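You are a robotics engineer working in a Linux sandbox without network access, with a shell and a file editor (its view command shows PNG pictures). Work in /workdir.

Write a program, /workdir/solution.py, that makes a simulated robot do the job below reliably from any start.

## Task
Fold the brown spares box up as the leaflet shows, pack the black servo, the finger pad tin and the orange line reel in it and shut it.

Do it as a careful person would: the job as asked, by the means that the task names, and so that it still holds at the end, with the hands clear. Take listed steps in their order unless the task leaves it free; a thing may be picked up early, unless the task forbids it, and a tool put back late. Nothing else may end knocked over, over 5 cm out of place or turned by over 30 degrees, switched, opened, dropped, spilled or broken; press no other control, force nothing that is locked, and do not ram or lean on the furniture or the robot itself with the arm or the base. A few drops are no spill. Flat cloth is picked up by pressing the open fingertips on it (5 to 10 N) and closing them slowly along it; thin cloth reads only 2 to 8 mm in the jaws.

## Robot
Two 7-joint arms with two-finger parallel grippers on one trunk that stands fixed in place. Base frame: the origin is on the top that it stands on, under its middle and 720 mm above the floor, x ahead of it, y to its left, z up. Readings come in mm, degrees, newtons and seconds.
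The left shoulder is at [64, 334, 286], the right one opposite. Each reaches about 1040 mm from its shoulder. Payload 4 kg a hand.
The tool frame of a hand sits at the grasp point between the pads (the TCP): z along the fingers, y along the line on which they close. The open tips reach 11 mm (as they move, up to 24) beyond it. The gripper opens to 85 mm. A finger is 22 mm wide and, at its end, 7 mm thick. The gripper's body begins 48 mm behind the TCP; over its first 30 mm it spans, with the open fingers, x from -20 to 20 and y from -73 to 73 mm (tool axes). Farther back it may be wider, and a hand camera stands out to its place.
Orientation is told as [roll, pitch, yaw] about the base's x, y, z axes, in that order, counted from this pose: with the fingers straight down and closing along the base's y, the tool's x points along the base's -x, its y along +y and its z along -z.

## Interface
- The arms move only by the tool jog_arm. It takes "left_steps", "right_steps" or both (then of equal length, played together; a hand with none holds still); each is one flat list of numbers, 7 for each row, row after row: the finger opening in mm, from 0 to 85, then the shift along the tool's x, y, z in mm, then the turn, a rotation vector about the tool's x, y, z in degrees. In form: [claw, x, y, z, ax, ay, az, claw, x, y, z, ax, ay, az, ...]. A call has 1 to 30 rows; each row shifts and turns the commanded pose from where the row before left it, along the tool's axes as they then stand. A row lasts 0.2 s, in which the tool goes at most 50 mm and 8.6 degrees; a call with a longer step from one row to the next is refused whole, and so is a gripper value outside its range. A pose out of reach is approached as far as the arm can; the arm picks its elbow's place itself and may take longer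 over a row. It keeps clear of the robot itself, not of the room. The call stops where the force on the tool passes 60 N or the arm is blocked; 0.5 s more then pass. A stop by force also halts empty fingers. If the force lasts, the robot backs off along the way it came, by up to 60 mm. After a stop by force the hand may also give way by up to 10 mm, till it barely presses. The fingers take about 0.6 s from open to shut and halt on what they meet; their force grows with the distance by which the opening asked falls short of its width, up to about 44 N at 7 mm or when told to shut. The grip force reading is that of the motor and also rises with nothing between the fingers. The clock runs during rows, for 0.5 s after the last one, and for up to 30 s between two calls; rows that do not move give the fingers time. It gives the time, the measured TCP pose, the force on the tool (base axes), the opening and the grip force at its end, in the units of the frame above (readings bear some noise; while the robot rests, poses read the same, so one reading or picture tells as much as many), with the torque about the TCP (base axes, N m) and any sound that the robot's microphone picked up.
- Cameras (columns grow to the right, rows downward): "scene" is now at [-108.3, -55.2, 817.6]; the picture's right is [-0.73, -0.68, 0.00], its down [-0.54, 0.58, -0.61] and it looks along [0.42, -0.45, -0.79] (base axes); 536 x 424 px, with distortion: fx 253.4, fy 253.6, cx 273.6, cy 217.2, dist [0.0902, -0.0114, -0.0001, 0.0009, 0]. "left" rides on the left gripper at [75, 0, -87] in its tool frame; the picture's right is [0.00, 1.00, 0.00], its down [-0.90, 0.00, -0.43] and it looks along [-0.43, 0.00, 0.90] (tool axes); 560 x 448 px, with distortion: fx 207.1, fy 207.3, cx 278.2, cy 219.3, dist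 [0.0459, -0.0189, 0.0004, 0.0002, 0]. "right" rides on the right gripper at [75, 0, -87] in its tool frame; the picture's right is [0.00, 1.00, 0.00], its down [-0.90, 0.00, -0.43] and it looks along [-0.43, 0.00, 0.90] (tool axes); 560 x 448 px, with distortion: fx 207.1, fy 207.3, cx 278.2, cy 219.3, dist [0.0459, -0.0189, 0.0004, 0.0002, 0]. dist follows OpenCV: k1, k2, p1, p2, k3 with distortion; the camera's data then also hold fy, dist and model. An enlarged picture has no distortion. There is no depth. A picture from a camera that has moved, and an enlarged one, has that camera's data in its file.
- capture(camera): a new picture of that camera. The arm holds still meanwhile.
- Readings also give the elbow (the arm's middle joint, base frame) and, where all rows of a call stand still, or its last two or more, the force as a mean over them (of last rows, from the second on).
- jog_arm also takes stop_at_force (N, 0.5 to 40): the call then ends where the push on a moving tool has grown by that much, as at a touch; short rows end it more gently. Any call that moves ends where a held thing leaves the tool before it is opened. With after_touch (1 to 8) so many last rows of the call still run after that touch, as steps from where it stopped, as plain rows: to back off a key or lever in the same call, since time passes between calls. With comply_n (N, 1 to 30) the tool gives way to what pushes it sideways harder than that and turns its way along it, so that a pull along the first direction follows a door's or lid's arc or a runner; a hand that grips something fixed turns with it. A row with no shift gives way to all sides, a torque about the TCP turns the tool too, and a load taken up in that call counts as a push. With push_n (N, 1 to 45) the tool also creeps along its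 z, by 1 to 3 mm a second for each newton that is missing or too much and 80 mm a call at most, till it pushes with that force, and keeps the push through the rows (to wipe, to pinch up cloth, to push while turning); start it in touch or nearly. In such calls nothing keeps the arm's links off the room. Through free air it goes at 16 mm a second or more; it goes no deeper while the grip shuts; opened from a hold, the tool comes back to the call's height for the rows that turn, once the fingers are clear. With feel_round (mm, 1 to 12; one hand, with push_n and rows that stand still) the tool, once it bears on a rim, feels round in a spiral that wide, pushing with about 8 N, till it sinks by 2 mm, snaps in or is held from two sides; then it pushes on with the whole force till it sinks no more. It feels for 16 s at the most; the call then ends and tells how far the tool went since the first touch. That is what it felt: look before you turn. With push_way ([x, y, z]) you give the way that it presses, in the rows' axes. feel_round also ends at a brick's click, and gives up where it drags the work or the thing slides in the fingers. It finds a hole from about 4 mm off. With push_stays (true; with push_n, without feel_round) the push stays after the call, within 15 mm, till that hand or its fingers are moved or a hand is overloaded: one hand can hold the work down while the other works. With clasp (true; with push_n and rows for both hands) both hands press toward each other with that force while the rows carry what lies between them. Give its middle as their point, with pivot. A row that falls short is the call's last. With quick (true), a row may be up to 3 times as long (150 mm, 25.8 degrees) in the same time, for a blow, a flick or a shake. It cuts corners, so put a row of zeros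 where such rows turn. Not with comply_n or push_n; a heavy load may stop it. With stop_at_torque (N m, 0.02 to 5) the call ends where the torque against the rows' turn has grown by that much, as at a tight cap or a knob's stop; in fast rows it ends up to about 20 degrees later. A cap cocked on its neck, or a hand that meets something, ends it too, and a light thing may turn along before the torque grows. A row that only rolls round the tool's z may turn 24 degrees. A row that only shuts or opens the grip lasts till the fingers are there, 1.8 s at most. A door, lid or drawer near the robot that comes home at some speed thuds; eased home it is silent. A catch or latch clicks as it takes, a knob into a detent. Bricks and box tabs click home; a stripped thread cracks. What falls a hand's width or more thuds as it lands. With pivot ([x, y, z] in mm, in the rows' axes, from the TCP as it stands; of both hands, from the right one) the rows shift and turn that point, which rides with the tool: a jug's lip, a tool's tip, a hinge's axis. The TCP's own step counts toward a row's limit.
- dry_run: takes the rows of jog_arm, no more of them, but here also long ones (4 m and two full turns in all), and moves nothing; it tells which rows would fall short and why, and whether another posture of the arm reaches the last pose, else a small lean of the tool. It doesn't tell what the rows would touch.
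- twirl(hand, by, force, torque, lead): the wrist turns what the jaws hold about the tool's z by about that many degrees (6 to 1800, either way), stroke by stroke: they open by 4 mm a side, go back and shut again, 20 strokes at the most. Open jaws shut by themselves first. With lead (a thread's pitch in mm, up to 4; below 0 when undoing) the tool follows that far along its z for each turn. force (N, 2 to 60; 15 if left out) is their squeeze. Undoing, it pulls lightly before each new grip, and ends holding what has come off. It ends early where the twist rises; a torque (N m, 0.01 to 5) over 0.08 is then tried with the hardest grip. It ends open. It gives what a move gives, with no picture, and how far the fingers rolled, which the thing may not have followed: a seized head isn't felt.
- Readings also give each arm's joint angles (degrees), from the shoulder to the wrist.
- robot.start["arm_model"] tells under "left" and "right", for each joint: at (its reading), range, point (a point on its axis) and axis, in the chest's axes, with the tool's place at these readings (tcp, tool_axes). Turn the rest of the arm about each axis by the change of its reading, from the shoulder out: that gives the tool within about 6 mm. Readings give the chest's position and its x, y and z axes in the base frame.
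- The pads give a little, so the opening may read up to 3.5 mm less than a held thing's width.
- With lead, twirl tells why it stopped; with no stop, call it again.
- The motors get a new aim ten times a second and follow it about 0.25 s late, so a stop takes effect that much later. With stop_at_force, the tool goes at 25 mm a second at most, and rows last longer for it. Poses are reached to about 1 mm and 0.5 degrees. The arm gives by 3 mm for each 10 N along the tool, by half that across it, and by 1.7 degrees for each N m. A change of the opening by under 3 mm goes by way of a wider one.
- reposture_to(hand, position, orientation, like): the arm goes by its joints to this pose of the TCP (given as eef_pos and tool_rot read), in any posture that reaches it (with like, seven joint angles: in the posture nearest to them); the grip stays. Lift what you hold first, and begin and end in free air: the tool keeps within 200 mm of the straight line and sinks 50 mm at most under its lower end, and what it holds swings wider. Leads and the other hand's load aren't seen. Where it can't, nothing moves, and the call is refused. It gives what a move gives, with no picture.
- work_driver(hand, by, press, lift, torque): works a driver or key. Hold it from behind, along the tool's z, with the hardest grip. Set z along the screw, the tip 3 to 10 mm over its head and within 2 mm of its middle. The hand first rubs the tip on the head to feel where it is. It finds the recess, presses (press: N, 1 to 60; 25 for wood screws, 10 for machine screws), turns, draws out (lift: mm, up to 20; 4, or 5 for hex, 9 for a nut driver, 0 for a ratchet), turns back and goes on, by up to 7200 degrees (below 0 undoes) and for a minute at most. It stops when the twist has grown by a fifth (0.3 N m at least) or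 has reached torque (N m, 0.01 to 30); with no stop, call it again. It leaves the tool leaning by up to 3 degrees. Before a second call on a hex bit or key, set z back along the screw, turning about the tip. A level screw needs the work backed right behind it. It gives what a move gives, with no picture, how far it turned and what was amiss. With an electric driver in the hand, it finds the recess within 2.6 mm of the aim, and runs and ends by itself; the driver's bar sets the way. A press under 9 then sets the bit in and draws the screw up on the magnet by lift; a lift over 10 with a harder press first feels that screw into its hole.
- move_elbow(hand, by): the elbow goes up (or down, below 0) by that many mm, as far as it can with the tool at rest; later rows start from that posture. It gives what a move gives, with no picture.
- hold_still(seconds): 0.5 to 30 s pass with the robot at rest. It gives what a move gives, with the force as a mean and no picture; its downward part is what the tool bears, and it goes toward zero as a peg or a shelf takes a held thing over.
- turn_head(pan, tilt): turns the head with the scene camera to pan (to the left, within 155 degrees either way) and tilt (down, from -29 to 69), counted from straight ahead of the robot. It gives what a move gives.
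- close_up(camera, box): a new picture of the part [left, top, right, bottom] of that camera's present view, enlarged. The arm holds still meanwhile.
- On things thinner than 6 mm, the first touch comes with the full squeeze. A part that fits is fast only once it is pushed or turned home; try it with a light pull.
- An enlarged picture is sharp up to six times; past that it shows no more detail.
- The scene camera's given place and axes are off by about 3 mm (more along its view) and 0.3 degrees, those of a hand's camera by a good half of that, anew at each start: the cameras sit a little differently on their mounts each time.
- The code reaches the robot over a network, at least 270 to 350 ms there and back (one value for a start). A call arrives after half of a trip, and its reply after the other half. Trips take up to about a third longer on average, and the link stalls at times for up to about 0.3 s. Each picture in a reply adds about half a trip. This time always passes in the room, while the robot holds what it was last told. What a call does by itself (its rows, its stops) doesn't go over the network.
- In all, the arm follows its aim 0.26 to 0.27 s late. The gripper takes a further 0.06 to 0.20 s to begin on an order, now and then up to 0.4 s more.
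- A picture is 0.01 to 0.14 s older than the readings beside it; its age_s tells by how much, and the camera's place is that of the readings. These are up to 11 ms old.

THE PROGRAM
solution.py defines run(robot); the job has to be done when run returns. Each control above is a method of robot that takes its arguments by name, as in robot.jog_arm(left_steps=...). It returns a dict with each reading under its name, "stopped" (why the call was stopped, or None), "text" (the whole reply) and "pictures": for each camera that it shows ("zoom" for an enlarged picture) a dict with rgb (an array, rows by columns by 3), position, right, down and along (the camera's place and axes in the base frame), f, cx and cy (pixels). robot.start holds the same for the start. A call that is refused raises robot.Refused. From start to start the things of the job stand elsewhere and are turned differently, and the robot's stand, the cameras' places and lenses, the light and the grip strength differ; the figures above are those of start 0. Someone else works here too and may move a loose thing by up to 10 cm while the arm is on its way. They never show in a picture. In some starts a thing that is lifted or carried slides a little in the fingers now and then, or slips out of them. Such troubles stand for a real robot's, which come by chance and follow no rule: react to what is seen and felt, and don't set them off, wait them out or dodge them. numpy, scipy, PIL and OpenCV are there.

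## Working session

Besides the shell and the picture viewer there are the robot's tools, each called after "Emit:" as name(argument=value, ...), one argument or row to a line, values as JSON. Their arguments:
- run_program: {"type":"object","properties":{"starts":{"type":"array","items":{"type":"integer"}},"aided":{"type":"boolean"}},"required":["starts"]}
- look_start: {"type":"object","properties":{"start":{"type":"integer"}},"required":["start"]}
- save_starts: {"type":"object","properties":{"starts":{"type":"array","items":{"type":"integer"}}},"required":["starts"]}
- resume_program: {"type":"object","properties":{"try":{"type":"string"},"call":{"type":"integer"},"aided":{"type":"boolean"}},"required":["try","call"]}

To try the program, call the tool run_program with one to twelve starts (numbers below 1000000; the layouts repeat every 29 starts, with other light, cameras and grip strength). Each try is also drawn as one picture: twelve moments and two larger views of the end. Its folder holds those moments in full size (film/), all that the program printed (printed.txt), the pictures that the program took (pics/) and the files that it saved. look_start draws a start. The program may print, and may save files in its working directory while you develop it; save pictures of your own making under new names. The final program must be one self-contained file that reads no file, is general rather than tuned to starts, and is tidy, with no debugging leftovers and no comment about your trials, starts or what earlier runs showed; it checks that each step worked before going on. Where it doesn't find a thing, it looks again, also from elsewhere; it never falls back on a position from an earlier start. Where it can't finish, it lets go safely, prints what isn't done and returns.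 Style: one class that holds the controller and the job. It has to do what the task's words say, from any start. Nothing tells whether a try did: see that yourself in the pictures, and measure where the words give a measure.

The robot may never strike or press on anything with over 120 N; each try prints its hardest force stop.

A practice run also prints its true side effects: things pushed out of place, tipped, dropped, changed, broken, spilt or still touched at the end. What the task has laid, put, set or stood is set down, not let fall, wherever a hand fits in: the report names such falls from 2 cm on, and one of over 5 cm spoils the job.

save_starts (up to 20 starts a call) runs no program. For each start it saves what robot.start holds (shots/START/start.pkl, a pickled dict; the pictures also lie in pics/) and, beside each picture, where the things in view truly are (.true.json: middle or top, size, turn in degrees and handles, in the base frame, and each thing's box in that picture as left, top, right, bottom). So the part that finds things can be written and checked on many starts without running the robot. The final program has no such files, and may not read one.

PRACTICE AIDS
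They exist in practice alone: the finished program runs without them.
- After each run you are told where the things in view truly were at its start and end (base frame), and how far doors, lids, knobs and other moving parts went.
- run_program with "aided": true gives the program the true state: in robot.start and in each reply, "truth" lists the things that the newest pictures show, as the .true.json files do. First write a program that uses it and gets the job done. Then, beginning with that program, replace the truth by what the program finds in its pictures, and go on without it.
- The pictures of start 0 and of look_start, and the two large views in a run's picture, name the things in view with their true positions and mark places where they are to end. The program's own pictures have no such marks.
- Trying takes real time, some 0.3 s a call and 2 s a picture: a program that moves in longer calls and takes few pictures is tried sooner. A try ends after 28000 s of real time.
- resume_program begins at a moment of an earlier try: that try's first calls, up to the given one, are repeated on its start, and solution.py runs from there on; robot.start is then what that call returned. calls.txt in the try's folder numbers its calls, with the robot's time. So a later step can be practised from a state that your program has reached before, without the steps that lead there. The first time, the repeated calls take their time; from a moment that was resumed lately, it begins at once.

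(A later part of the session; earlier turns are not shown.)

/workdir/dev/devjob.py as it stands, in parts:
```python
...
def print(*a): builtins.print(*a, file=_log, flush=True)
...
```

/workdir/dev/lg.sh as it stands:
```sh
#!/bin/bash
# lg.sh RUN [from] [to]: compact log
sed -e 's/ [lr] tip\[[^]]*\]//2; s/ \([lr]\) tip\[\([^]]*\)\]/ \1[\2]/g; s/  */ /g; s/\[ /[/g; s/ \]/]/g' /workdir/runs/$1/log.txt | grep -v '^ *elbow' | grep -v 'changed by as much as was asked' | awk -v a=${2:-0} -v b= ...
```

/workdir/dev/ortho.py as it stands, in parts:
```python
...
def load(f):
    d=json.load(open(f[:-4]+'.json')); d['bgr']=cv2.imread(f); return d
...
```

```bash
cd /workdir; dev/lg.sh 064_start9 | sed -E 's/ e\[[^]]*\]//2' | head -50; tail -20 /tmp/plans.txt | cut -c1-170 | grep -E 'FAIL|^(13|25|28)'
```

```text
152 398 box [256.3 143.4 10.1] moved 14.9 err [0.8 -0.4] 0.1 RBE84/71 LFE86/76 LBE86/74
152 PLAN [226, 69, -1]FW,LLW,LF [241, 268, 4]RLW,BW,lid cpu 13
152 398 CARRY black servo [342.5 -280.] 79
155 419 black servo [343. -278. 0.] 96 err [5. -1.] 7 tilt 0
163 434 . set down: l[-5. -408.3 5.4] e[0 0 0] F[-2 0 1] | RFE70 RS79 FW0 WT0 IW0 RBE71 LFE76 LS85 LBE74 | box [22. -72.] -4.1 
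166 438 black servo [339. -339. 0.] 102 err [4. -1.] 15 tilt 0
166 438 SLIDE left 5 at [-91.5 -42.4 47.4] z [0. 0.5 -0.9]
169 444 box [298.8 79.9 5.3] moved 77.7 err [1.7 2.1] -0.7 RS90/79 RFE90/70 RBE86/71 LFE90/76 LBE86/74 FW90/0 WT90/0 IW90/0
169 444 SLIDE left 5 at [-91.5 -42.4 47.4] z [0. 0.5 -0.9]
172 448 box [299.8 81.4 5.2] moved 1.8 err [2.7 3.5] -0.8 RFE86/70 RBE86/71 LFE86/76 LBE86/74
178 459 box [229.6 67.3 -1.4] moved 4.8 err [2.6 1.4] -0.4 RFE86/70 RBE86/71 LFE86/76 LBE86/74
182 466 box [229.1 67.8 -0.5] moved 2.7 err [3.3 1.9] 0.5 RFE86/70 RBE85/71 LBE86/74
182 466 STEP FW 18 right at [7. -222.] -90 [18, -1] hold [-13. 79.] 0 [4, -3]
183 472 . down: r[-1.8 -219.4 0.9] e[-1 0 1] F[1 0 4] F[-4 0 38] | 
184 474 . push: r[-0.8 -212.2 0.9] e[-1 -6 0] F[-2 -19 4] F[0 6 37] | 
185 477 . pried: r[-0.6 -202.8 29.8] e[-1 -5 0] F[0 -16 6] F[1 7 37] | WT15 IW21 
186 482 . lifted: r[-1.2 -181.2 42.2] e[-1 -2 0] F[0 -3 2] F[1 7 36] | FW4 WT17 IW50 
187 488 . upright: r[-0.8 -157.2 34.4] e[-1 -2 0] F[0 -6 2] F[0 6 37] | FW12 IW79 
188 493 . rolled: r[-0.8 -70.2 66.7] e[-1 0 1] F[0 -1 2] F[1 6 38] | RFE92 FW91 WT13 IW64 LFE93 LS81 
189 498 . opened: r[-1.2 -99.4 46.8] e[-1 1 3] F[-1 4 5] w66.0/3.1 F[0 6 36] | RFE89 RS82 FW87 IW100 LFE89 
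192 503 . astride: r[1.1 -82.7 19.6] e[1 5 6] F[0 10 9] w35.5/7.2 | RS84 FW89 WT26 IW114 LS84 | box [-3. -3.] 0.5 
195 507 . pinched: r[-1.8 -95.9 15.3] e[-2 -1 -1] F[0 -3 0] | RS87 WT38 IW125 LS87 | box [-4. -9.] -0.5 1 
196 510 . pushed: r[-1.9 -99.8 6.2] e[0 -2 9] F[3 -7 24] | WT59 IW120 | box [-4. -7.] -0.5 
198 512 . pinched: r[-2.3 -99.6 6.2] e[-2 -4 1] F[1 -7 1] | | box [-5. -7.] -0.5 
199 514 . let go: r[-1.4 -95.7 9.] e[-2 0 2] F[1 1 2] w44.8/0.8 | WT44 IW104 | box [-5. -8.] -0.5 
201 519 . top: r[-2.4 -103.6 45.1] e[-1 -2 0] F[2 -4 0] | RFE96 RS89 FW82 WT11 IW108 BW5 LFE96 LS89 | box [-5. -26.] -0.5 5 
204 521 box [215.6 47.8 -4.4] moved 26.8 err [-11. 8.8] -3.4 RS78/89 RBE90/72 LS82/89 LBE87/74 FW53/69 IW75/109
 in find_box < find_box < fold
212 552 . setback: the box was not seen: | RFE88 RS86 FW79 WT4 IW112 RBE87 BW8 LFE88 LS86 RLW3 lid78 LLW1 LF1 | box [322. -237.] -47.6 28 
218 587 box [614.5 -223. -54.4] moved 504.9 WIDE err [-0.2 38.2] -2.4 LBE90/74 FW51/75 WT49/6 IW20/113
218 PLAN [270, -93, -174]FW,RLW,LLW,LF,BW,lid cpu 96
218 587 CARRY black servo [339. -339.] 80
220 615 black servo [341.5 -340.5 0.] 104 err [6.5 -2.5] 16 tilt 0
 in carry < carry < park < clear_way < slide_to
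222 620 . setback: the fingers did not get round the black servo: | RFE83 FW32 WT28 IW94 BW35 LBE89 RLW2 lid57 | box [-28. -59.] -14.6 
227 622 box [557. -255.5 -69.4] moved 79.9 err [0.5 -6.3] -0.4 RFE90/83 FW50/41 WT50/21 IW20/72
227 622 CARRY black servo [341.5 -340.5] 80
 -> False
 in park < clear_way < slide_to
227 622 . setback: no free spot was found for the black servo: | FW41 WT21 IW72 LFE84 lid56 | box [-1. 6.] 0.4 
231 629 box [557. -255.5 -69.4] moved 0.0 err [0.5 -6.3] -0.4 RFE90/83 FW50/41 WT49/21 IW20/72
231 PLAN [286, -90, -172]FW,RLW,LLW,LF,BW,lid cpu 110
231 629 CARRY black servo [341.5 -340.5] 80
 -> False
 in park < clear_way < slide_to
231 629 . setback: no free spot was found for the black servo: | | box [-1. 6.] 0.4 
235 641 box [557. -255.5 -69.4] moved 0.0 err [0.5 -6.3] -0.4 RFE90/83 FW50/41 WT49/21 IW20/72
235 PLAN [287, -76, -174]FW,RLW,LLW,LF,BW,lid cpu 119
235 641 CARRY black servo [341.5 -340.5] 80
 -> False
13: [220,220,-19] r327 r438 > [187,105,-19]LS,RS,RBE(11) > [198,102,-9]RFE(23) r535 > [327,-128,53]LFE,LBE,FW,RLW,LLW,LF,BW(16) > [328,-141,18]L(20)  16s
25: [55,-89,-1] r207 > [55,-89,-1]RS(25) r314 > [216,137,-40]LS,RBE(11) > [267,181,-71]LBE(20) > [307,212,-49]LFE(20) r298 > [279,152,-36]RFE,FW,RLW,LLW,LF,BW(5) > [86,15
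28: [205,-236,51] r248 r671 > [226,-317,51]RS,LS,RFE,LFE,RBE(18) r810 > [391,-405,74]LBE,FW,RLW,LLW(13) > [371,-342,61]LF,BW,L(22)  12s
```

```bash
cd /workdir; for d in runs/05[3-9]* runs/06*; do d=$(basename $d); dev/lg.sh $d | grep -A12 'STEP FW' | grep -E 'pried|lifted|upright|rolled|pushed' | head -5 | sed -E 's/.*\. ([a-z]{3})[a-z]*: [lr]\[[^]]*\] e\[[^]]*\] F\[([^]]*)\][^|]*\|/\1(\2)/; s/\| box.*//; s/ (RS|LS|RFE|LFE|RBE|LBE|BW|lid)-?[0-9]+//g' | tr '\n' ' ' | sed "s/^/$d /"; echo; done | grep pri | cut -c1-200; python - <<'E'
import json,glob
for s in (9,22):
    t=json.load(open(glob.glob(f'/workdir/shots/{s}/pics/*scene.true.json')[0]))
    t=t if isinstance(t,list) else t.get('things',t)
    print([x for x in t if 'wall top' in x['name']][:1])
E
```

```text
053_start15 pri(-2 -12 4) IW19 WT18  lif(0 -5 1) WT40 FW6  upr(1 -4 1) IW17 WT91 FW24  rol(0 -1 0) IW7 WT46 FW7  upr(-1 -5 2) IW12 WT91 FW36  
054_start15 pri(0 -14 5) IW15 WT18 FW2  lif(0 -4 2) IW13 WT52  upr(0 -5 1) IW10 WT71 FW12  rol(0 -2 2) IW6 WT59 FW91  upr(-1 -6 -3) IW58 WT51 FW91  
056_start15 pri(-1 -13 5) IW18 WT19  lif(1 -4 4) IW20 WT40 FW6  upr(0 -6 1) IW17 WT66 FW12  rol(0 -2 2) IW12 WT54 FW91  upr(0 -2 0) FW81  
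057_start15 pri(-2 -13 4) IW18 WT18  lif(0 -4 3) IW20 WT40 FW6  upr(1 -6 2) IW18 WT64 FW12  rol(0 -3 2) IW13 WT56 FW92  upr(0 -1 1) IW19 WT49 FW51  
058_start15 pri(0 -14 5) IW18 WT18  lif(0 -5 4) IW20 WT40 FW6  upr(0 -6 1) IW17 WT66 FW11  rol(0 -2 2) IW13 WT57 FW92  upr(0 0 0)  
059_start15 pri(1 -13 5) IW17 WT19  lif(0 -5 3) WT42 FW5  upr(1 -5 1) IW15 WT66 FW10  rol(0 -2 1) IW11 WT58 FW92  pus(-1 -1 24) IW99 WT82 FW90 click, click 
062_start0 pri(-1 -15 5) WT16 IW21  lif(0 -5 3) WT38 IW28 FW4  upr(0 -7 2) WT60 IW25 FW13  rol(0 -1 2) WT54 IW20 FW91  pus(-1 -3 39) WT81 click, click 
062_start22 pri(1 -14 4) WT18 IW18  lif(-1 -3 1) WT40 FW8  upr(0 -8 1) WT61 IW16 FW15  rol(-1 -1 2) FW91  pus(1 -5 22) WT69 IW110 FW90  
062_start25 pri(0 -14 5) IW16 WT19  lif(0 -4 1) WT42 FW8  upr(0 -7 1) IW14 WT68 FW11  rol(-1 -2 2) IW11 WT62 FW91  pus(2 -5 24) IW100 WT80 click, click 
062_start26 pri(1 -14 6) IW19 WT18  lif(0 -3 1) IW22 WT39 FW7  upr(0 -7 1) IW18 WT59 FW15  rol(-1 -2 2) IW16 WT57 FW91  pus(1 -5 21) IW100 WT80 click, click 
062_start3 pri(-2 -12 4) IW16 WT19  lif(0 -4 2) WT44 FW4  upr(-1 -5 2) IW14 WT71 FW12  rol(1 -1 1) IW10 WT60 FW91  pus(3 -4 18) IW103 WT78 FW90  
062_start9 pri(-1 -16 6) WT16 IW20  lif(0 -4 1) FW4 WT19 IW49  upr(0 -7 2) FW13 WT22 IW76  rol(0 -2 1) FW91 WT16 IW61  pus(1 -7 23) WT58 IW120  
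064_start9 pri(0 -16 6) WT15 IW21  lif(0 -3 2) FW4 WT17 IW50  upr(0 -6 2) FW12 IW79  rol(0 -1 2) FW91 WT13 IW64  pus(3 -7 24) WT59 IW120  
[{'name': 'brown spares box wall top', 'centre': [166.0, -2.0, 2.0], 'moves': 'turns', 'axis': [-1.0, -0.06, 0.0], 'pivot': [166.0, 1.0, 2.0], 'now': -0.0, 'shut_open': [90.0, 0.0], 'box': [282, 214, 285, 254]}]
[{'name': 'brown spares box wall top', 'centre': [436.0, -433.0, 2.0], 'moves': 'turns', 'axis': [-0.44, -0.9, 0.0], 'pivot': [432.0, -431.0, 2.0], 'now': -0.0, 'shut_open': [90.0, 0.0], 'box': [282, 188, 319, 190]}]
```

```bash
cd /workdir; ls; wc -l src/*.py; cat dev/mk.sh; cat dev/e20.py; cat dev/lg.sh
```

```text
__pycache__
dev
old
pics
runs
shots
solution.py
src
start0
   165 src/a_head.py
    21 src/b_init.py
   276 src/c_plan.py
   313 src/d_see.py
   250 src/e_move.py
   169 src/f_carry.py
   144 src/g_drag.py
   117 src/g_place.py
   279 src/h_fold.py
   101 src/i_job.py
  1835 total
#!/bin/bash
# mk.sh eN [run call]... : build experiment (with the states saved after those calls of those runs)
cd /workdir; cat src/*.py dev/devjob.py dev/$1.py > solution.py; shift
if [ -n "$1" ]; then python - "$@" >> solution.py <<'P'
import sys,glob,pickle,base64
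out=[]
for run,call in zip(sys.argv[1::2],sys.argv[2::2]):
    f=open(sorted(glob.glob(f'/workdir/runs/{run}*'),key=len)[0]+'/states.pkl','rb')
    while 1:
        n,s=pickle.load(f)
        if n==int(call): break
    out.append(base64.b64encode(pickle.dumps(s)))
print('STATE =',repr(out))
P
fi
python -m py_compile solution.py
MOST_FAILS = 4


def run(robot):
    j = Dev(robot)
    try:
        j.run()
    except Exception:
        print(traceback.format_exc())
    print('END', j.reply['time'], 'cpu', round(time.process_time() - j.cpu), j.done[-1:], j.ang())
    builtins.print('end', j.reply['time'], j.done[-1:], 'setbacks', getattr(j, 'fails', 0))
#!/bin/bash
# lg.sh RUN [from] [to]: compact log
sed -e 's/ [lr] tip\[[^]]*\]//2; s/ \([lr]\) tip\[\([^]]*\)\]/ \1[\2]/g; s/  */ /g; s/\[ /[/g; s/ \]/]/g' /workdir/runs/$1/log.txt | grep -v '^ *elbow' | grep -v 'changed by as much as was asked' | awk -v a=${2:-0} -v b=${3:-9999} '{if ($1+0>0) n=$1+0; if (n>=a && n<=b) print}' | cut -c1-170
```

```bash
cd /workdir; cat src/a_head.py src/b_init.py src/h_fold.py
```

```text
"""Folds the spares box, packs the servo, the tin and the reel in it and shuts it.

Lengths are in mm, angles in degrees, forces in N. The box frame has its origin in the
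middle of the box floor, x to the right, y toward the lid and z up.
"""
import itertools
from collections import namedtuple

import cv2
import numpy as np
from scipy.spatial.transform import Rotation

X, Y, Z = np.eye(3)
DOWN = np.diag([-1.0, 1.0, -1.0])
HANDS = ("left", "right")
OTHER = {"left": "right", "right": "left"}

# Arm and hand. Balls are x, y, z, radius in the tool frame; the first four are the fingers.
UPPER_ARM, FOREARM, WRIST_TO_TCP = 421.0, 314.0, 309.5
TIP = np.array([11.0, 6.3, 24.2])
HAND_BALLS = np.array([
    (0, 3, 12, 13), (0, -3, 12, 13), (0, 3, -8, 15), (0, -3, -8, 15),
    (0, 20, -28, 20), (0, -20, -28, 20), (0, 42, -58, 24), (0, -42, -58, 24),
    (0, 0, -62, 26), (0, 0, -105, 43), (77, 0, -95, 24), (-40, 0, -95, 25), (0, 0, -155, 45),
    (50, 0, -152, 31), (0, 0, -205, 46), (0, 0, -258, 47), (0, 0, -310, 50)], float)
BALL_SPREAD = np.array([.5, -.5, .5, -.5, .45, -.45, .12, -.12] + [0] * 9)

# The leaflet stands as an A: half its length, half its foot, how far its ridge is set back, and its height.
LEAFLET = (210.0, 96.5, 45.0, 265.0)

# How far things stand out from the upper part of the back wall, and how high a hand waits over the card.
PEGS, HOVER = 120.0, 60.0

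# The things to pack: name -> (opening of the jaws round it, radius that it takes up, height).
SERVO, REEL, TIN = "black servo", "orange line reel", "finger pad tin"
ITEMS = {SERVO: (72.0, 32.0, 20.0), TIN: (70.0, 24.5, 19.0), REEL: (70.0, 25.0, 19.0)}
SERVO_BLOCKS = ((20, -18.5, 18.5), (27, 8, 10.5))

# The colour of each thing's top and of its underside, with the least share of it on a spot.
ITEM_COLOURS = {SERVO: (("purple", .12), ("black", .35)), REEL: (("orange", .12),), TIN: (("white", .3), ("grey", .5))}

# How far a hand may be held back from its aim before its arm counts as blocked.
MOST_GIVE = 35.0

# The blank: panel -> (parent, a point of its crease, direction away from the parent, outline).
CARD, WALL = 3.0, 9.5
PANELS = {
    "floor": (None, (0, 0), (0, 1), [(-91.5, -96.5), (91.5, -96.5), (91.5, 96.5), (-91.5, 96.5)]),
    "front wall": ("floor", (0, -96.5), (0, -1), [(-93, -96.5), (-93, -145.7), (93, -145.7), (93, -96.5)]),
    "wall top": ("front wall", (0, -145.7), (0, -1), [(-91, -145.7), (-88.5, -152.3), (88.5, -152.3), (91, -145.7)]),
    "inner wall": ("wall top", (0, -152.3), (0, -1), [(-88.5, -152.3), (-86, -199.2), (86, -199.2), (88.5, -152.3)]),
    "back wall": ("floor", (0, 96.5), (0, 1), [(-91.5, 96.5), (91.5, 96.5), (91.5, 145.9), (-91.5, 145.9)]),
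    "lid": ("back wall", (0, 145.9), (0, 1), [(-88, 145.9), (88, 145.9), (88, 329), (-88, 329)]),
    "lid flap": ("lid", (0, 329), (0, 1), [(-83, 329), (83, 329), (72, 371), (-72, 371)]),
}
for _name, _s in (("right", 1), ("left", -1)):
    for _panel, _parent, _point, _out, _outline in (
            ("side", "floor", (91.5, 0), (1, 0), [(91.5, -93.3), (140.7, -93.3), (140.7, 93.3), (91.5, 93.3)]),
            ("front ear", _name + " side", (116.5, -93.3), (0, -1),
             [(94.5, -93.3), (94.5, -153), (128, -153), (138.5, -133), (138.5, -93.3)]),
            ("back ear", _name + " side", (116.5, 93.3), (0, 1),
             [(94.5, 93.3), (138.5, 93.3), (138.5, 130), (128, 149.5), (94.5, 149.5)]),
            ("lid wing", "lid", (87.5, 250), (1, 0),
             [(87.5, 152), (103, 156), (117, 167), (126, 182), (129, 197), (129, 307), (87.5, 323)])):
        PANELS[f"{_name} {_panel}"] = (_parent, (_s * _point[0], _point[1]), (_s * _out[0], _out[1]),
                                       [(_s * x, y) for x, y in _outline][::_s])

# Each panel as points along its edges, on both faces.
PANEL_POINTS = {
    name: np.array([(*point, z) for a, b in zip(outline, outline[1:] + outline[:1]) for z in (0, CARD)
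                    for point in np.linspace(a, b, int(np.hypot(*np.subtract(a, b)) / 50) + 1, endpoint=False)])
    for name, (_, _, _, outline) in PANELS.items()}

# The folds in the leaflet's order; within a stage the order is free.
STAGES = (("right side", "left side"), ("right front ear", "left front ear", "right back ear", "left back ear"),
          ("front wall",), ("right lid wing", "left lid wing", "lid flap"), ("back wall",), ("lid",))
TRAY = ("right side", "left side", "right front ear", "left front ear", "front wall", "wall top", "inner wall")
BACK_EARS = STAGES[1][2:]

# The angles at which a step leaves the panels that it moves.
FOLDED = {"front wall": dict.fromkeys(TRAY + BACK_EARS, 90), "lid flap": {"lid flap": 58}, "back wall": {"back wall": 24, "lid": 5},
          "lid": dict.fromkeys(("back wall", "lid", "lid flap"), 90)}
for _name in ("right", "left"):
    _ears = _name + " front ear", _name + " back ear"
    FOLDED[_name + " side"] = {_name + " side": 85, **dict.fromkeys(_ears, -37)}
    FOLDED.update({_ear: {_ear: 86} for _ear in _ears}, **{_name + " lid wing": {_name + " lid wing": 100}})

# How far a flap is bent over and for how many rows it is held there, and the least angle at which a panel counts as folded
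# (the lid's together with the back wall's).
OVERBEND = {"side": (161, 0), "wing": (176, 7), "flap": (110, 0)}
LEAST_ANGLE = {"side": 68, "ear": 45, "front wall": 75, "wing": 72, "flap": 35, "back wall": 11, "lid": 166}

# Where the things go in the box frame: clear of the wings, of the flap and of the finger that holds the floor.
PACKED = {SERVO: (0, 50, CARD), TIN: (-34, -6, CARD), REEL: (34, -6, CARD)}

# The fingertips' ways over the front strip: y, z, and the forces that they bear outward and upward.
# The first lifts it lightly, so that it breaks at the crease nearer to the front wall and its tabs will reach the floor.
ROLL_START = ((-206, 24, 0, 0), (-206, 0, 0, 4), (-199, 0, 12, 3), (-198, 6, 10, -3), (-195, 15, 8, -3), (-188, 27, 5, -2),
              (-178, 36, 4, -1), (-168, 41, 3, 0))
ROLL_OVER = ((-208, 36, 0, 0), (-206, 3, 0, 0), (-195, 3, 6, 0), (-188, 13, 8, 0), (-172, 23, 6, 0), (-145, 33, 6, 0), (-136, 46, 5, 0),
             (-124, 56, 4, 0), (-108, 64, 3, 1), (-92, 69, 3, 1), (-74, 70, 2, 2), (-58, 66, 2, 3))
ROLL_AGAIN = ((-175, 50, 0, 0), (-160, 25, 0, 0), (-130, 30, 2, 0), (-115, 38, 3, 0), (-106, 46, 3, 0), (-104, 53, 3, 0), (-97, 59, 3, 2),
              (-88, 62, 3, 3), (-74, 63, 2, 3), (-58, 63, 2, 3))

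# The way over the wall and down astride it: y of the hand's middle, z of the fingertips, the opening, and the force that they bear upward.
OVER_WALL = ((-67, 62, 0, 4), (-75, 61, 16, 4, 9), (-83, 61, 32, 4, 9), (-91, 61, 48, 4, 9), (-99, 61, 64, 4, 9), (-99, 43, 64, 6))
ASTRIDE = ((-91, 41, 46, 6), (-86.5, 36, 33, 7), (-86.5, 13, 33, 4))

# Other angles at which some steps may leave their panels: the front strip and the lid spring back, or the wrong crease bends.
OUTCOMES = {
    "front wall": (TRAY[4:], ((8, 40, 8), (50, 49, 20), (48, 52, 52), (46, 38, 64), (50, 14, 76), (19, 18, 80))),
    "back wall": (("back wall", "lid"), ((80, 4), (50, 4), (26, 25), (0, 25))),
    "lid": (("back wall", "lid", "lid flap"), ((86, 72, 45), (68, 60, 45), (48, 48, 45), (26, 36, 45), (80, 4, 45))),
}

# The fingertips' way behind the lid: y, z, and how far above them the lid's end lies on the fingers.
BEHIND_LID = np.array([
    (350, 180, 0), (348, 38, 0), (321, 38, 24), (296, 94, 24), (258, 140, 24), (209, 175, 24),
    (154, 192, 24), (93, 190, 0), (50, 175, 0), (24, 146, 0), (22, 110, 0), (44, 78, 0), (68, 63, 0)], float)

# Where a hand is told to be, how wide, and the longest shift in a row on the way there.
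Aim = namedtuple("Aim", "p R width step", defaults=(0.0, 45.0))


def vec(*parts):
    return np.array(parts, float)


def unit(v):
    return v / np.maximum(np.linalg.norm(v, axis=-1, keepdims=True), 1e-9)


def turn(axis, angle):
    """Rotation matrices about an axis; axis and angle may be stacks."""
    return Rotation.from_rotvec(unit(np.asarray(axis, float)) * np.radians(angle)[..., None]).as_matrix()


def dot(a, b):
    return (a * b).sum(-1)


def apply(R, v):
    return (R @ v[..., None])[..., 0]


def wrap(angle):
    return (angle + 180) % 360 - 180


def heading_of(axes):
    return np.degrees(np.arctan2(axes[1, 0], axes[0, 0]))


def finger_reach(width):
    """How far the fingertips reach beyond the TCP at that opening."""
    return np.sqrt(57.5 ** 2 - (width / 2 - 5.5) ** 2) - 33


class Setback(Exception):
    """A step did not work out this time."""


class Lost(Setback):
    """A thing is not where it was thought to be; the plan for the folds still stands."""


class BoxJob:
    """Controls both arms and does the job."""

    def __init__(self, robot):
        self.robot = robot
        self.reply = start = robot.start
        self.chest, self.arm_model = np.array(start["chest position"]), start["arm_model"]
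        self.shoulder = {hand: self.chest + vec(*self.arm_model[hand]["point"][0][:2], 0) for hand in HANDS}
        self.head = head = np.array(start["pictures"]["scene"]["position"])
        self.posts = [(s * (1, 1, 0), s, 52) for s in self.shoulder.values()]
        self.posts += [(vec(0, 0, 0), vec(0, 0, 90), 50), (vec(-10, 0, 110), vec(35, 0, 110), 40),
                       (vec(0, 0, 110), head * .7, 25), (head * .7, head, 45)]
        self.radii = np.r_[HAND_BALLS[:, 3], [47] * 3, [52] * 4]
        self.table = self.leaflet = self.place = self.plan = None
        self.shaped = None, None
        self.angles, self.items, self.steps, self.scores, self.done = {}, {}, {}, {}, []
        self.carrying = self.pinching = None
        self.packed, self.fallen, self.barred = set(), {}, []
        self.guesses, self.clicks, self.rolled = [{}], 0, False
        self.aim = {hand: Aim(*self.pose(hand), min(start[hand + "_gripper_width"], 85.0)) for hand in HANDS}

    # ------------------------------------------------------------------ folding

    def posed(self, p, R, step=45.0):
        """The aim for a tool pose that is given in the box frame."""
        return Aim(self.place[0] + self.place[1] @ p, self.place[1] @ R, 0.0, step)

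    def take_up(self, name):
        """Chooses how to do a step here, brings both hands over it and looks where the box now is.

        Gives the pushing hand, the holding hand, and the push and the hold in the box frame.
        """
        step = self.step_for(name, self.done)
        for _ in range(3):
            score, hand, i, j = self.rate_step(step, self.place, 0.0)
            if score < 0:
                raise Setback(f"the hands cannot both reach the {name}")
            push, hold = ({key: value[k] for key, value in ways.items() if np.ndim(value)}
                          for ways, k in ((step["push"], i), (step["hold"], j)))
            goals = {hand: (push["p"][0], push["R"][0]), OTHER[hand]: (hold["p"][0] + HOVER * Z, hold["R"][0])}
            self.bring({h: self.posed(*pose) for h, pose in goals.items()})
            self.find_box(HANDS)
            if all(np.linalg.norm(self.posed(*pose).p - self.aim[h].p) < 14 for h, pose in goals.items()):
                self.expect(name)
                return hand, OTHER[hand], push, hold
        raise Setback("the box did not stay where it was seen")

    def expect(self, name):
        """Sets the guesses for the next look: the step has worked, has got part of the way, or has done nothing."""
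        now, before, after = self.guesses[0], self.angles_after(self.done), self.angles_after(self.done + [name])
        changed = {panel: (before.get(panel, 0), angle) for panel, angle in after.items() if before.get(panel) != angle}
        worked, partly = ({**now, **{panel: a + share * (b - a) for panel, (a, b) in changed.items()}} for share in (1, .52))
        self.guesses = [worked, *(self.outcomes(name, worked) or [partly]), now]

    @staticmethod
    def outcomes(name, angles):
        panels, others = OUTCOMES.get(name, ((), ()))
        return [{**angles, **dict(zip(panels, other))} for other in others]

    def feel_edge(self, hand, held, edge, R, out, squeeze, room=9):
        """Sets the fingertips on the table and pushes them against the card.

        Gives how far its edge is from where it was thought, and how much farther than reckoned the hand has to aim for a force.
        """
        holder, found, slack = OTHER[hand], np.zeros(3), 0.0

        def at(r, force, step):
            return self.loaded(hand, Aim(edge + found + (r - slack) * out, R), force, step)

        self.must_move({holder: self.press(holder, held, 38), hand: [Aim(edge + (room + 2) * out + 8 * Z, R, 0, 25), at(room, 6 * Z, 4)]})
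        for _ in range(3):
            if self.force(hand)[2] > 3:
                break
            found[2] -= 2
            self.must_move({hand: [at(room, 6 * Z, 4)]})
        self.note("down", hand, holder)
        level = self.pose(hand)[0][2] - edge[2]
        brace = self.bear(holder, 38 * Z - .6 * squeeze * out)
        way = [at(0, 5 * Z + out, 4)]
        for _ in range(4):
            self.must_move({hand: way + [at(0, 4 * Z + squeeze * out, 3)], holder: [self.aim[holder]] * (3 * len(way)) + [brace]})
            self.note("push", hand, holder)
            p, force, way = self.pose(hand)[0], self.force(hand), []
            found += dot(p - edge - found, out) * out
            slack = np.clip(dot(p - self.aim[hand].p - self.give(hand) @ force, out), 0, 6)
            if dot(force, out) > .55 * squeeze:
                return vec(*found[:2], level), slack
        raise Setback("the card's edge was not felt")

    def pry(self, hand, held, crease, R, out, depth, angle, squeeze):
        """Lifts a flap by friction on its edge; gives its crease as it was felt."""
        found, slack = self.feel_edge(hand, held, crease + depth * out, R, out, squeeze)
        crease, way = crease + found, []
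        for a in np.radians(np.arange(0, angle + 1, 3)):
            radial, across = np.cos(a) * out + np.sin(a) * Z, np.sin(a) * out - np.cos(a) * Z
            way.append(self.loaded(hand, Aim(crease + (depth - slack) * radial, R), squeeze * radial + min(24 * a, 5) * across, 45))
        self.must_move({hand: way})
        self.note("pried", hand, OTHER[hand])
        return crease

    def fold_flap(self, name):
        """Pries a side, a wing or the flap up, gets behind its edge and pushes it right over, as it springs half back."""
        hand, holder, push, hold = self.take_up(name)
        most, dwell = next(value for key, value in OVERBEND.items() if name.endswith(key))
        held, depth = self.posed(hold["p"][0], hold["R"][0]), push["depth"]
        out = self.place[1] @ vec(*PANELS[name][2], 0)
        spot, R = self.posed(push["spot"], push["R"][0])[:2]
        crease = self.pry(hand, held, spot + self.tip_offset(R, out), R, out, depth, 36, 18)

        def at(r, z, force=0 * Z, speed=45):
            return self.loaded(hand, Aim(crease + r * out + z * Z, R), force, speed)

        way = [at(depth + 6, .55 * depth, speed=8), at(depth + 6, 3, speed=12), at(depth - 2, 2, 12 * out, 4)]
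        for a in np.radians(np.arange(20, 91, 7)):
            way.append(at(depth * np.cos(a), 2 + min(depth * (np.sin(a) - .26), depth - 17), max(12 - 5 * a, 6) * out))
        self.must_move({hand: way, holder: [self.bear(holder, 38 * Z - 5 * out)]})
        self.note("upright", hand, holder)
        way, radius = [], depth - 12
        for a in np.radians(np.linspace(100, most - 3, 6)):
            force = np.interp(a, np.radians((132, 150)), (6, 20)) if "side" in name else 6
            way.append(at(radius * np.cos(a) + 1.5 * np.sin(a), radius * np.sin(a) + 1.5 - 1.5 * np.cos(a),
                          force * (np.sin(a) * out - np.cos(a) * Z), 8))
        for _ in range(4):
            self.must_move({hand: way})
            corner = self.pose(hand)[0] - crease - 1.5 * Z
            reached = np.degrees(np.arctan2(corner[2], dot(corner, out))) % 360 + 2.3
            self.note(f"over {reached:.1f}", hand, holder)
            if reached > most - 2 or self.force(hand)[2] > 38:
                break
            way = [self.shifted(hand, -min(1.1 * (most - reached), 6) * Z, 4)]
        if dwell:
            self.must_move({hand: [self.aim[hand]] * dwell})
        self.lift_off(hand, holder)

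    def sweep_ear(self, name):
        """Sweeps an ear right round, comes back, and nudges its side upright again."""
        hand, holder, push, hold = self.take_up(name)
        way = [self.posed(*pose) for pose in zip(push["path"], push["turns"])]
        self.must_move({holder: self.press(holder, self.posed(hold["p"][0], hold["R"][0]), 30),
                        hand: [way[0]._replace(step=15)] + way[1:] + way[-1:] * 10})
        self.note("swept", hand, holder)
        wall, out = self.posed(push["p"][-1], push["R"][-1], 20), np.sign(PANELS[name][1][0]) * self.place[1][:, 0]
        self.must_move({hand: way[-2:5:-1] + way[4:0:-3] + [wall._replace(p=wall.p + 20 * out), self.loaded(hand, wall, 6 * out, 6)]})
        self.note("nudged", hand, holder)
        self.must_move({hand: [wall._replace(p=wall.p + 16 * out, step=10)]})
        self.lift_off(hand, holder)

    def roll_front(self, name):
        """Rolls the front strip over the ears, or raises it again if it has sprung back, and locks it."""
        hand, holder, push, hold = self.take_up(name)
        held, out = self.posed(hold["p"][0], hold["R"][0]), -self.place[1][:, 1]
        spot, R = self.posed(push["spot"], push["R"][0])[:2]
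        middle = spot + self.tip_offset(R, out)

        def along(marks, speed):
            return [self.loaded(hand, Aim(middle - y * out + z * Z, R), f * out + g * Z, speed) for y, z, f, g in marks]

        if self.angles.get(name, 0) + self.angles.get("wall top", 0) < 20:
            middle = self.pry(hand, held, middle + 149 * out, R, out, 50.2, 38, 14) - 149 * out
            self.must_move({hand: along(ROLL_START, 6), holder: [self.bear(holder, 38 * Z - 5 * out)]})
            self.note("lifted", hand, holder)
        else:
            self.must_move({holder: self.press(holder, held, 38)})
        way = along(ROLL_AGAIN if self.rolled else ROLL_OVER, 6)
        self.must_move({hand: [way[0]._replace(step=12)] + way[1:6]})
        self.note("upright", hand, holder)
        self.must_move({hand: way[6:]})
        self.note("rolled", hand, holder)
        self.pinch_front(hand, middle - self.tip_offset(R, out), self.place[1] @ push["R"][-1])
        self.lift_off(hand, holder)

    def pinch_front(self, hand, middle, R):
        """Turns the hand across the wall, comes down astride it, pinches the inner wall home and presses the tabs into their slots."""
        holder, back = OTHER[hand], self.place[1][:, 1]

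        def astride(y, z, width, force, step=6):
            p = middle + self.tip_offset(R) + y * back + z * Z + (TIP[2] - finger_reach(width)) * R[:, 2]
            return self.loaded(hand, Aim(p, R, width), force * Z, step)

        def squeeze(y, z, width):
            self.slip_to(hand, astride(y, z, width, 0, 45))
            self.slip_to(hand, self.aim[hand]._replace(width=0.0))
            self.note("pinched", hand)
            return dot(self.pose(hand)[0] - middle, back)

        self.must_move({hand: [astride(*mark) for mark in OVER_WALL]})
        self.note("opened", hand, holder)
        for mark in ASTRIDE:
            self.slip_to(hand, astride(*mark))
        self.note("astride", hand)
        self.must_move({holder: [self.bear(holder, 3 * Z)._replace(step=8)]})
        self.pinching, self.rolled = hand, True
        wall = squeeze(-93, 14, 20)
        width = WALL - 7 * 28 / max(self.reply[hand + "_grip_force"], 1)
        self.slip_to(hand, astride(wall, 8, width * (width > 3), 36, 3))
        self.note("pushed", hand)
        if self.clicks < 2:
            wall = squeeze(wall, self.pose(hand)[0][2] - self.tip_offset(R)[2], 0)
        self.slip_to(hand, self.aim[hand]._replace(width=44))
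        self.note("let go", hand)
        self.pinching = None
        self.slip_to(hand, astride(wall, 75, 44, 0, 15))
        self.must_move({hand: [astride(wall, 75, 0, 0)] * 2 + [astride(wall, 52, 0, 32, 5)]})
        self.note("top", hand)

    def crease_back(self, name):
        """Raises the lid by a wing and holds it up for a while, so that it will bend at the foot of the back wall."""
        hand, holder, push, hold = self.take_up(name)
        way = [self.posed(*pose, 16) for pose in zip(push["path"], push["turns"])]
        self.must_move({holder: self.press(holder, self.posed(hold["p"][0], hold["R"][0]), 28),
                        hand: [way[0]._replace(p=way[0].p + 60 * Z, width=36)] * 2 + [way[0]._replace(width=36)]})
        self.pinch(hand)
        self.must_move({hand: way[1:7] + way[6:7] * 10})
        self.note("raised", hand)
        self.must_move({hand: way[7:]})
        self.pinch(hand, 30)
        self.note("let go", hand)
        self.lift_off(hand, holder)

    def shut_lid(self, name):
        """One hand brings the lid over from behind and clamps it; the other bends the flap in behind the front wall."""
        hand, holder, push, hold = self.take_up(name)
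        back = self.place[1][:, 1]
        behind, clamp = ([self.posed(*pose, 16) for pose in zip(push[part], push[part + " turns"])] for part in ("behind", "clamp"))
        stop, guide = (self.posed(hold["p"][k], hold["R"][k], 20) for k in (0, -1))

        def off(aim, shift, step=20):
            return aim._replace(p=aim.p + shift, step=step)

        def tuck(away, step=5):
            return self.loaded(holder, off(guide, -away * back), -2 * back, step)

        self.must_move({hand: [aim._replace(step=40) for aim in behind[:2]],
                        holder: [off(stop, 35 * Z - 12 * back), off(stop, -10 * back), off(stop, 0 * Z, 5)]})
        self.note("behind", hand, holder)
        self.must_move({hand: behind[2:8]})
        self.note("raise", hand, holder)
        self.must_move({hand: behind[8:]})
        self.note("raise", hand, holder)
        self.must_move({hand: [self.loaded(hand, clamp[0], force * Z) for force in (6, 28)]})
        self.note("clamp", hand, holder)
        self.must_move({holder: [self.loaded(holder, stop, -7 * back, 2)]})
        self.note("feel", holder)
        felt = np.clip(dot(self.pose(holder)[0] - stop.p, back), -5, 5)
        guide = off(guide, felt * back)
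        self.must_move({holder: [off(stop, -35 * back), off(guide, -50 * back, 30), tuck(20, 10)]})
        self.note("tuck 20", holder)
        self.must_move({holder: [tuck(0, 4)]})
        self.note("tuck 0", holder)
        self.must_move({hand: [self.loaded(hand, aim, 28 * Z) for aim in clamp[1:] for _ in range(2)],
                        holder: [tuck(0)] * 3 + [tuck(9, 1.5), tuck(25)]})
        self.note("lower", hand, holder)
        top = off(guide, 22 * back - 3 * Z)
        self.must_move({holder: [off(guide, -35 * back + 60 * Z), off(top, 60 * Z)]})
        self.move({holder: [off(top, 10 * Z, 5)]}, stop_at_force=3.5)
        self.note("felt", hand, holder)
        tucked = self.pose(holder)[0][2] < top.p[2] + 15
        if tucked:
            self.must_move({holder: [self.loaded(holder, top, 12 * Z)] * 10})
            self.note("press", hand, holder)
        self.lift_off(hand, holder)
        if not tucked:
            self.guesses.append(self.guesses.pop(0))
            raise Setback("the flap did not go in behind the front wall")

    def stays(self, name):
        """Whether a step's panel was last seen folded."""
        angle = self.angles.get(name, 0) + self.angles.get("back wall", 0) * (name == "lid")
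        return angle >= next(least for key, least in LEAST_ANGLE.items() if name.endswith(key))

    def fold(self, name):
        """Does a step, and looks whether the card stays as it should; in doubt, and at the shut lid, also from higher up."""
        moves = {"front wall": self.roll_front, "back wall": self.crease_back, "lid": self.shut_lid}
        moves.get(name, self.sweep_ear if "ear" in name else self.fold_flap)(name)
        before, guesses = self.as_slide(self.place), list(self.guesses)
        views = self.find_box(HANDS)
        if "ear" in name and self.angles[name] > 0:
            dragged = int(self.travel(before, self.as_slide(self.place)) > 22)
            self.guesses, self.angles[name] = [guesses[dragged]], guesses[dragged][name]
        if name == "lid" or not self.stays(name) and "ear" not in name:
            self.withdraw()
            self.face(self.place[0])
            self.guesses = guesses
            self.find_box(("scene", *HANDS), views)
        self.note("done " + name)
        if not self.stays(name):
            if name == "back wall":
                self.done = [step for step in self.done if step not in BACK_EARS]
                self.steps, self.scores = {}, {}
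            raise Setback(f"the {name} did not stay folded")
        if name == "front wall" and self.clicks < 2:
            self.clicks += 1
            raise Setback("the tabs were not heard to click home")
        self.done.append(name)
        if name == "back wall":
            self.guesses = [guess for guess in self.guesses if guess.get(name, 0) > 0]
        elif "front wall" not in self.done or "ear" not in name:
            self.guesses = [self.angles_after(self.done)]
            self.angles = {**self.guesses[0], name: self.angles[name]}
```

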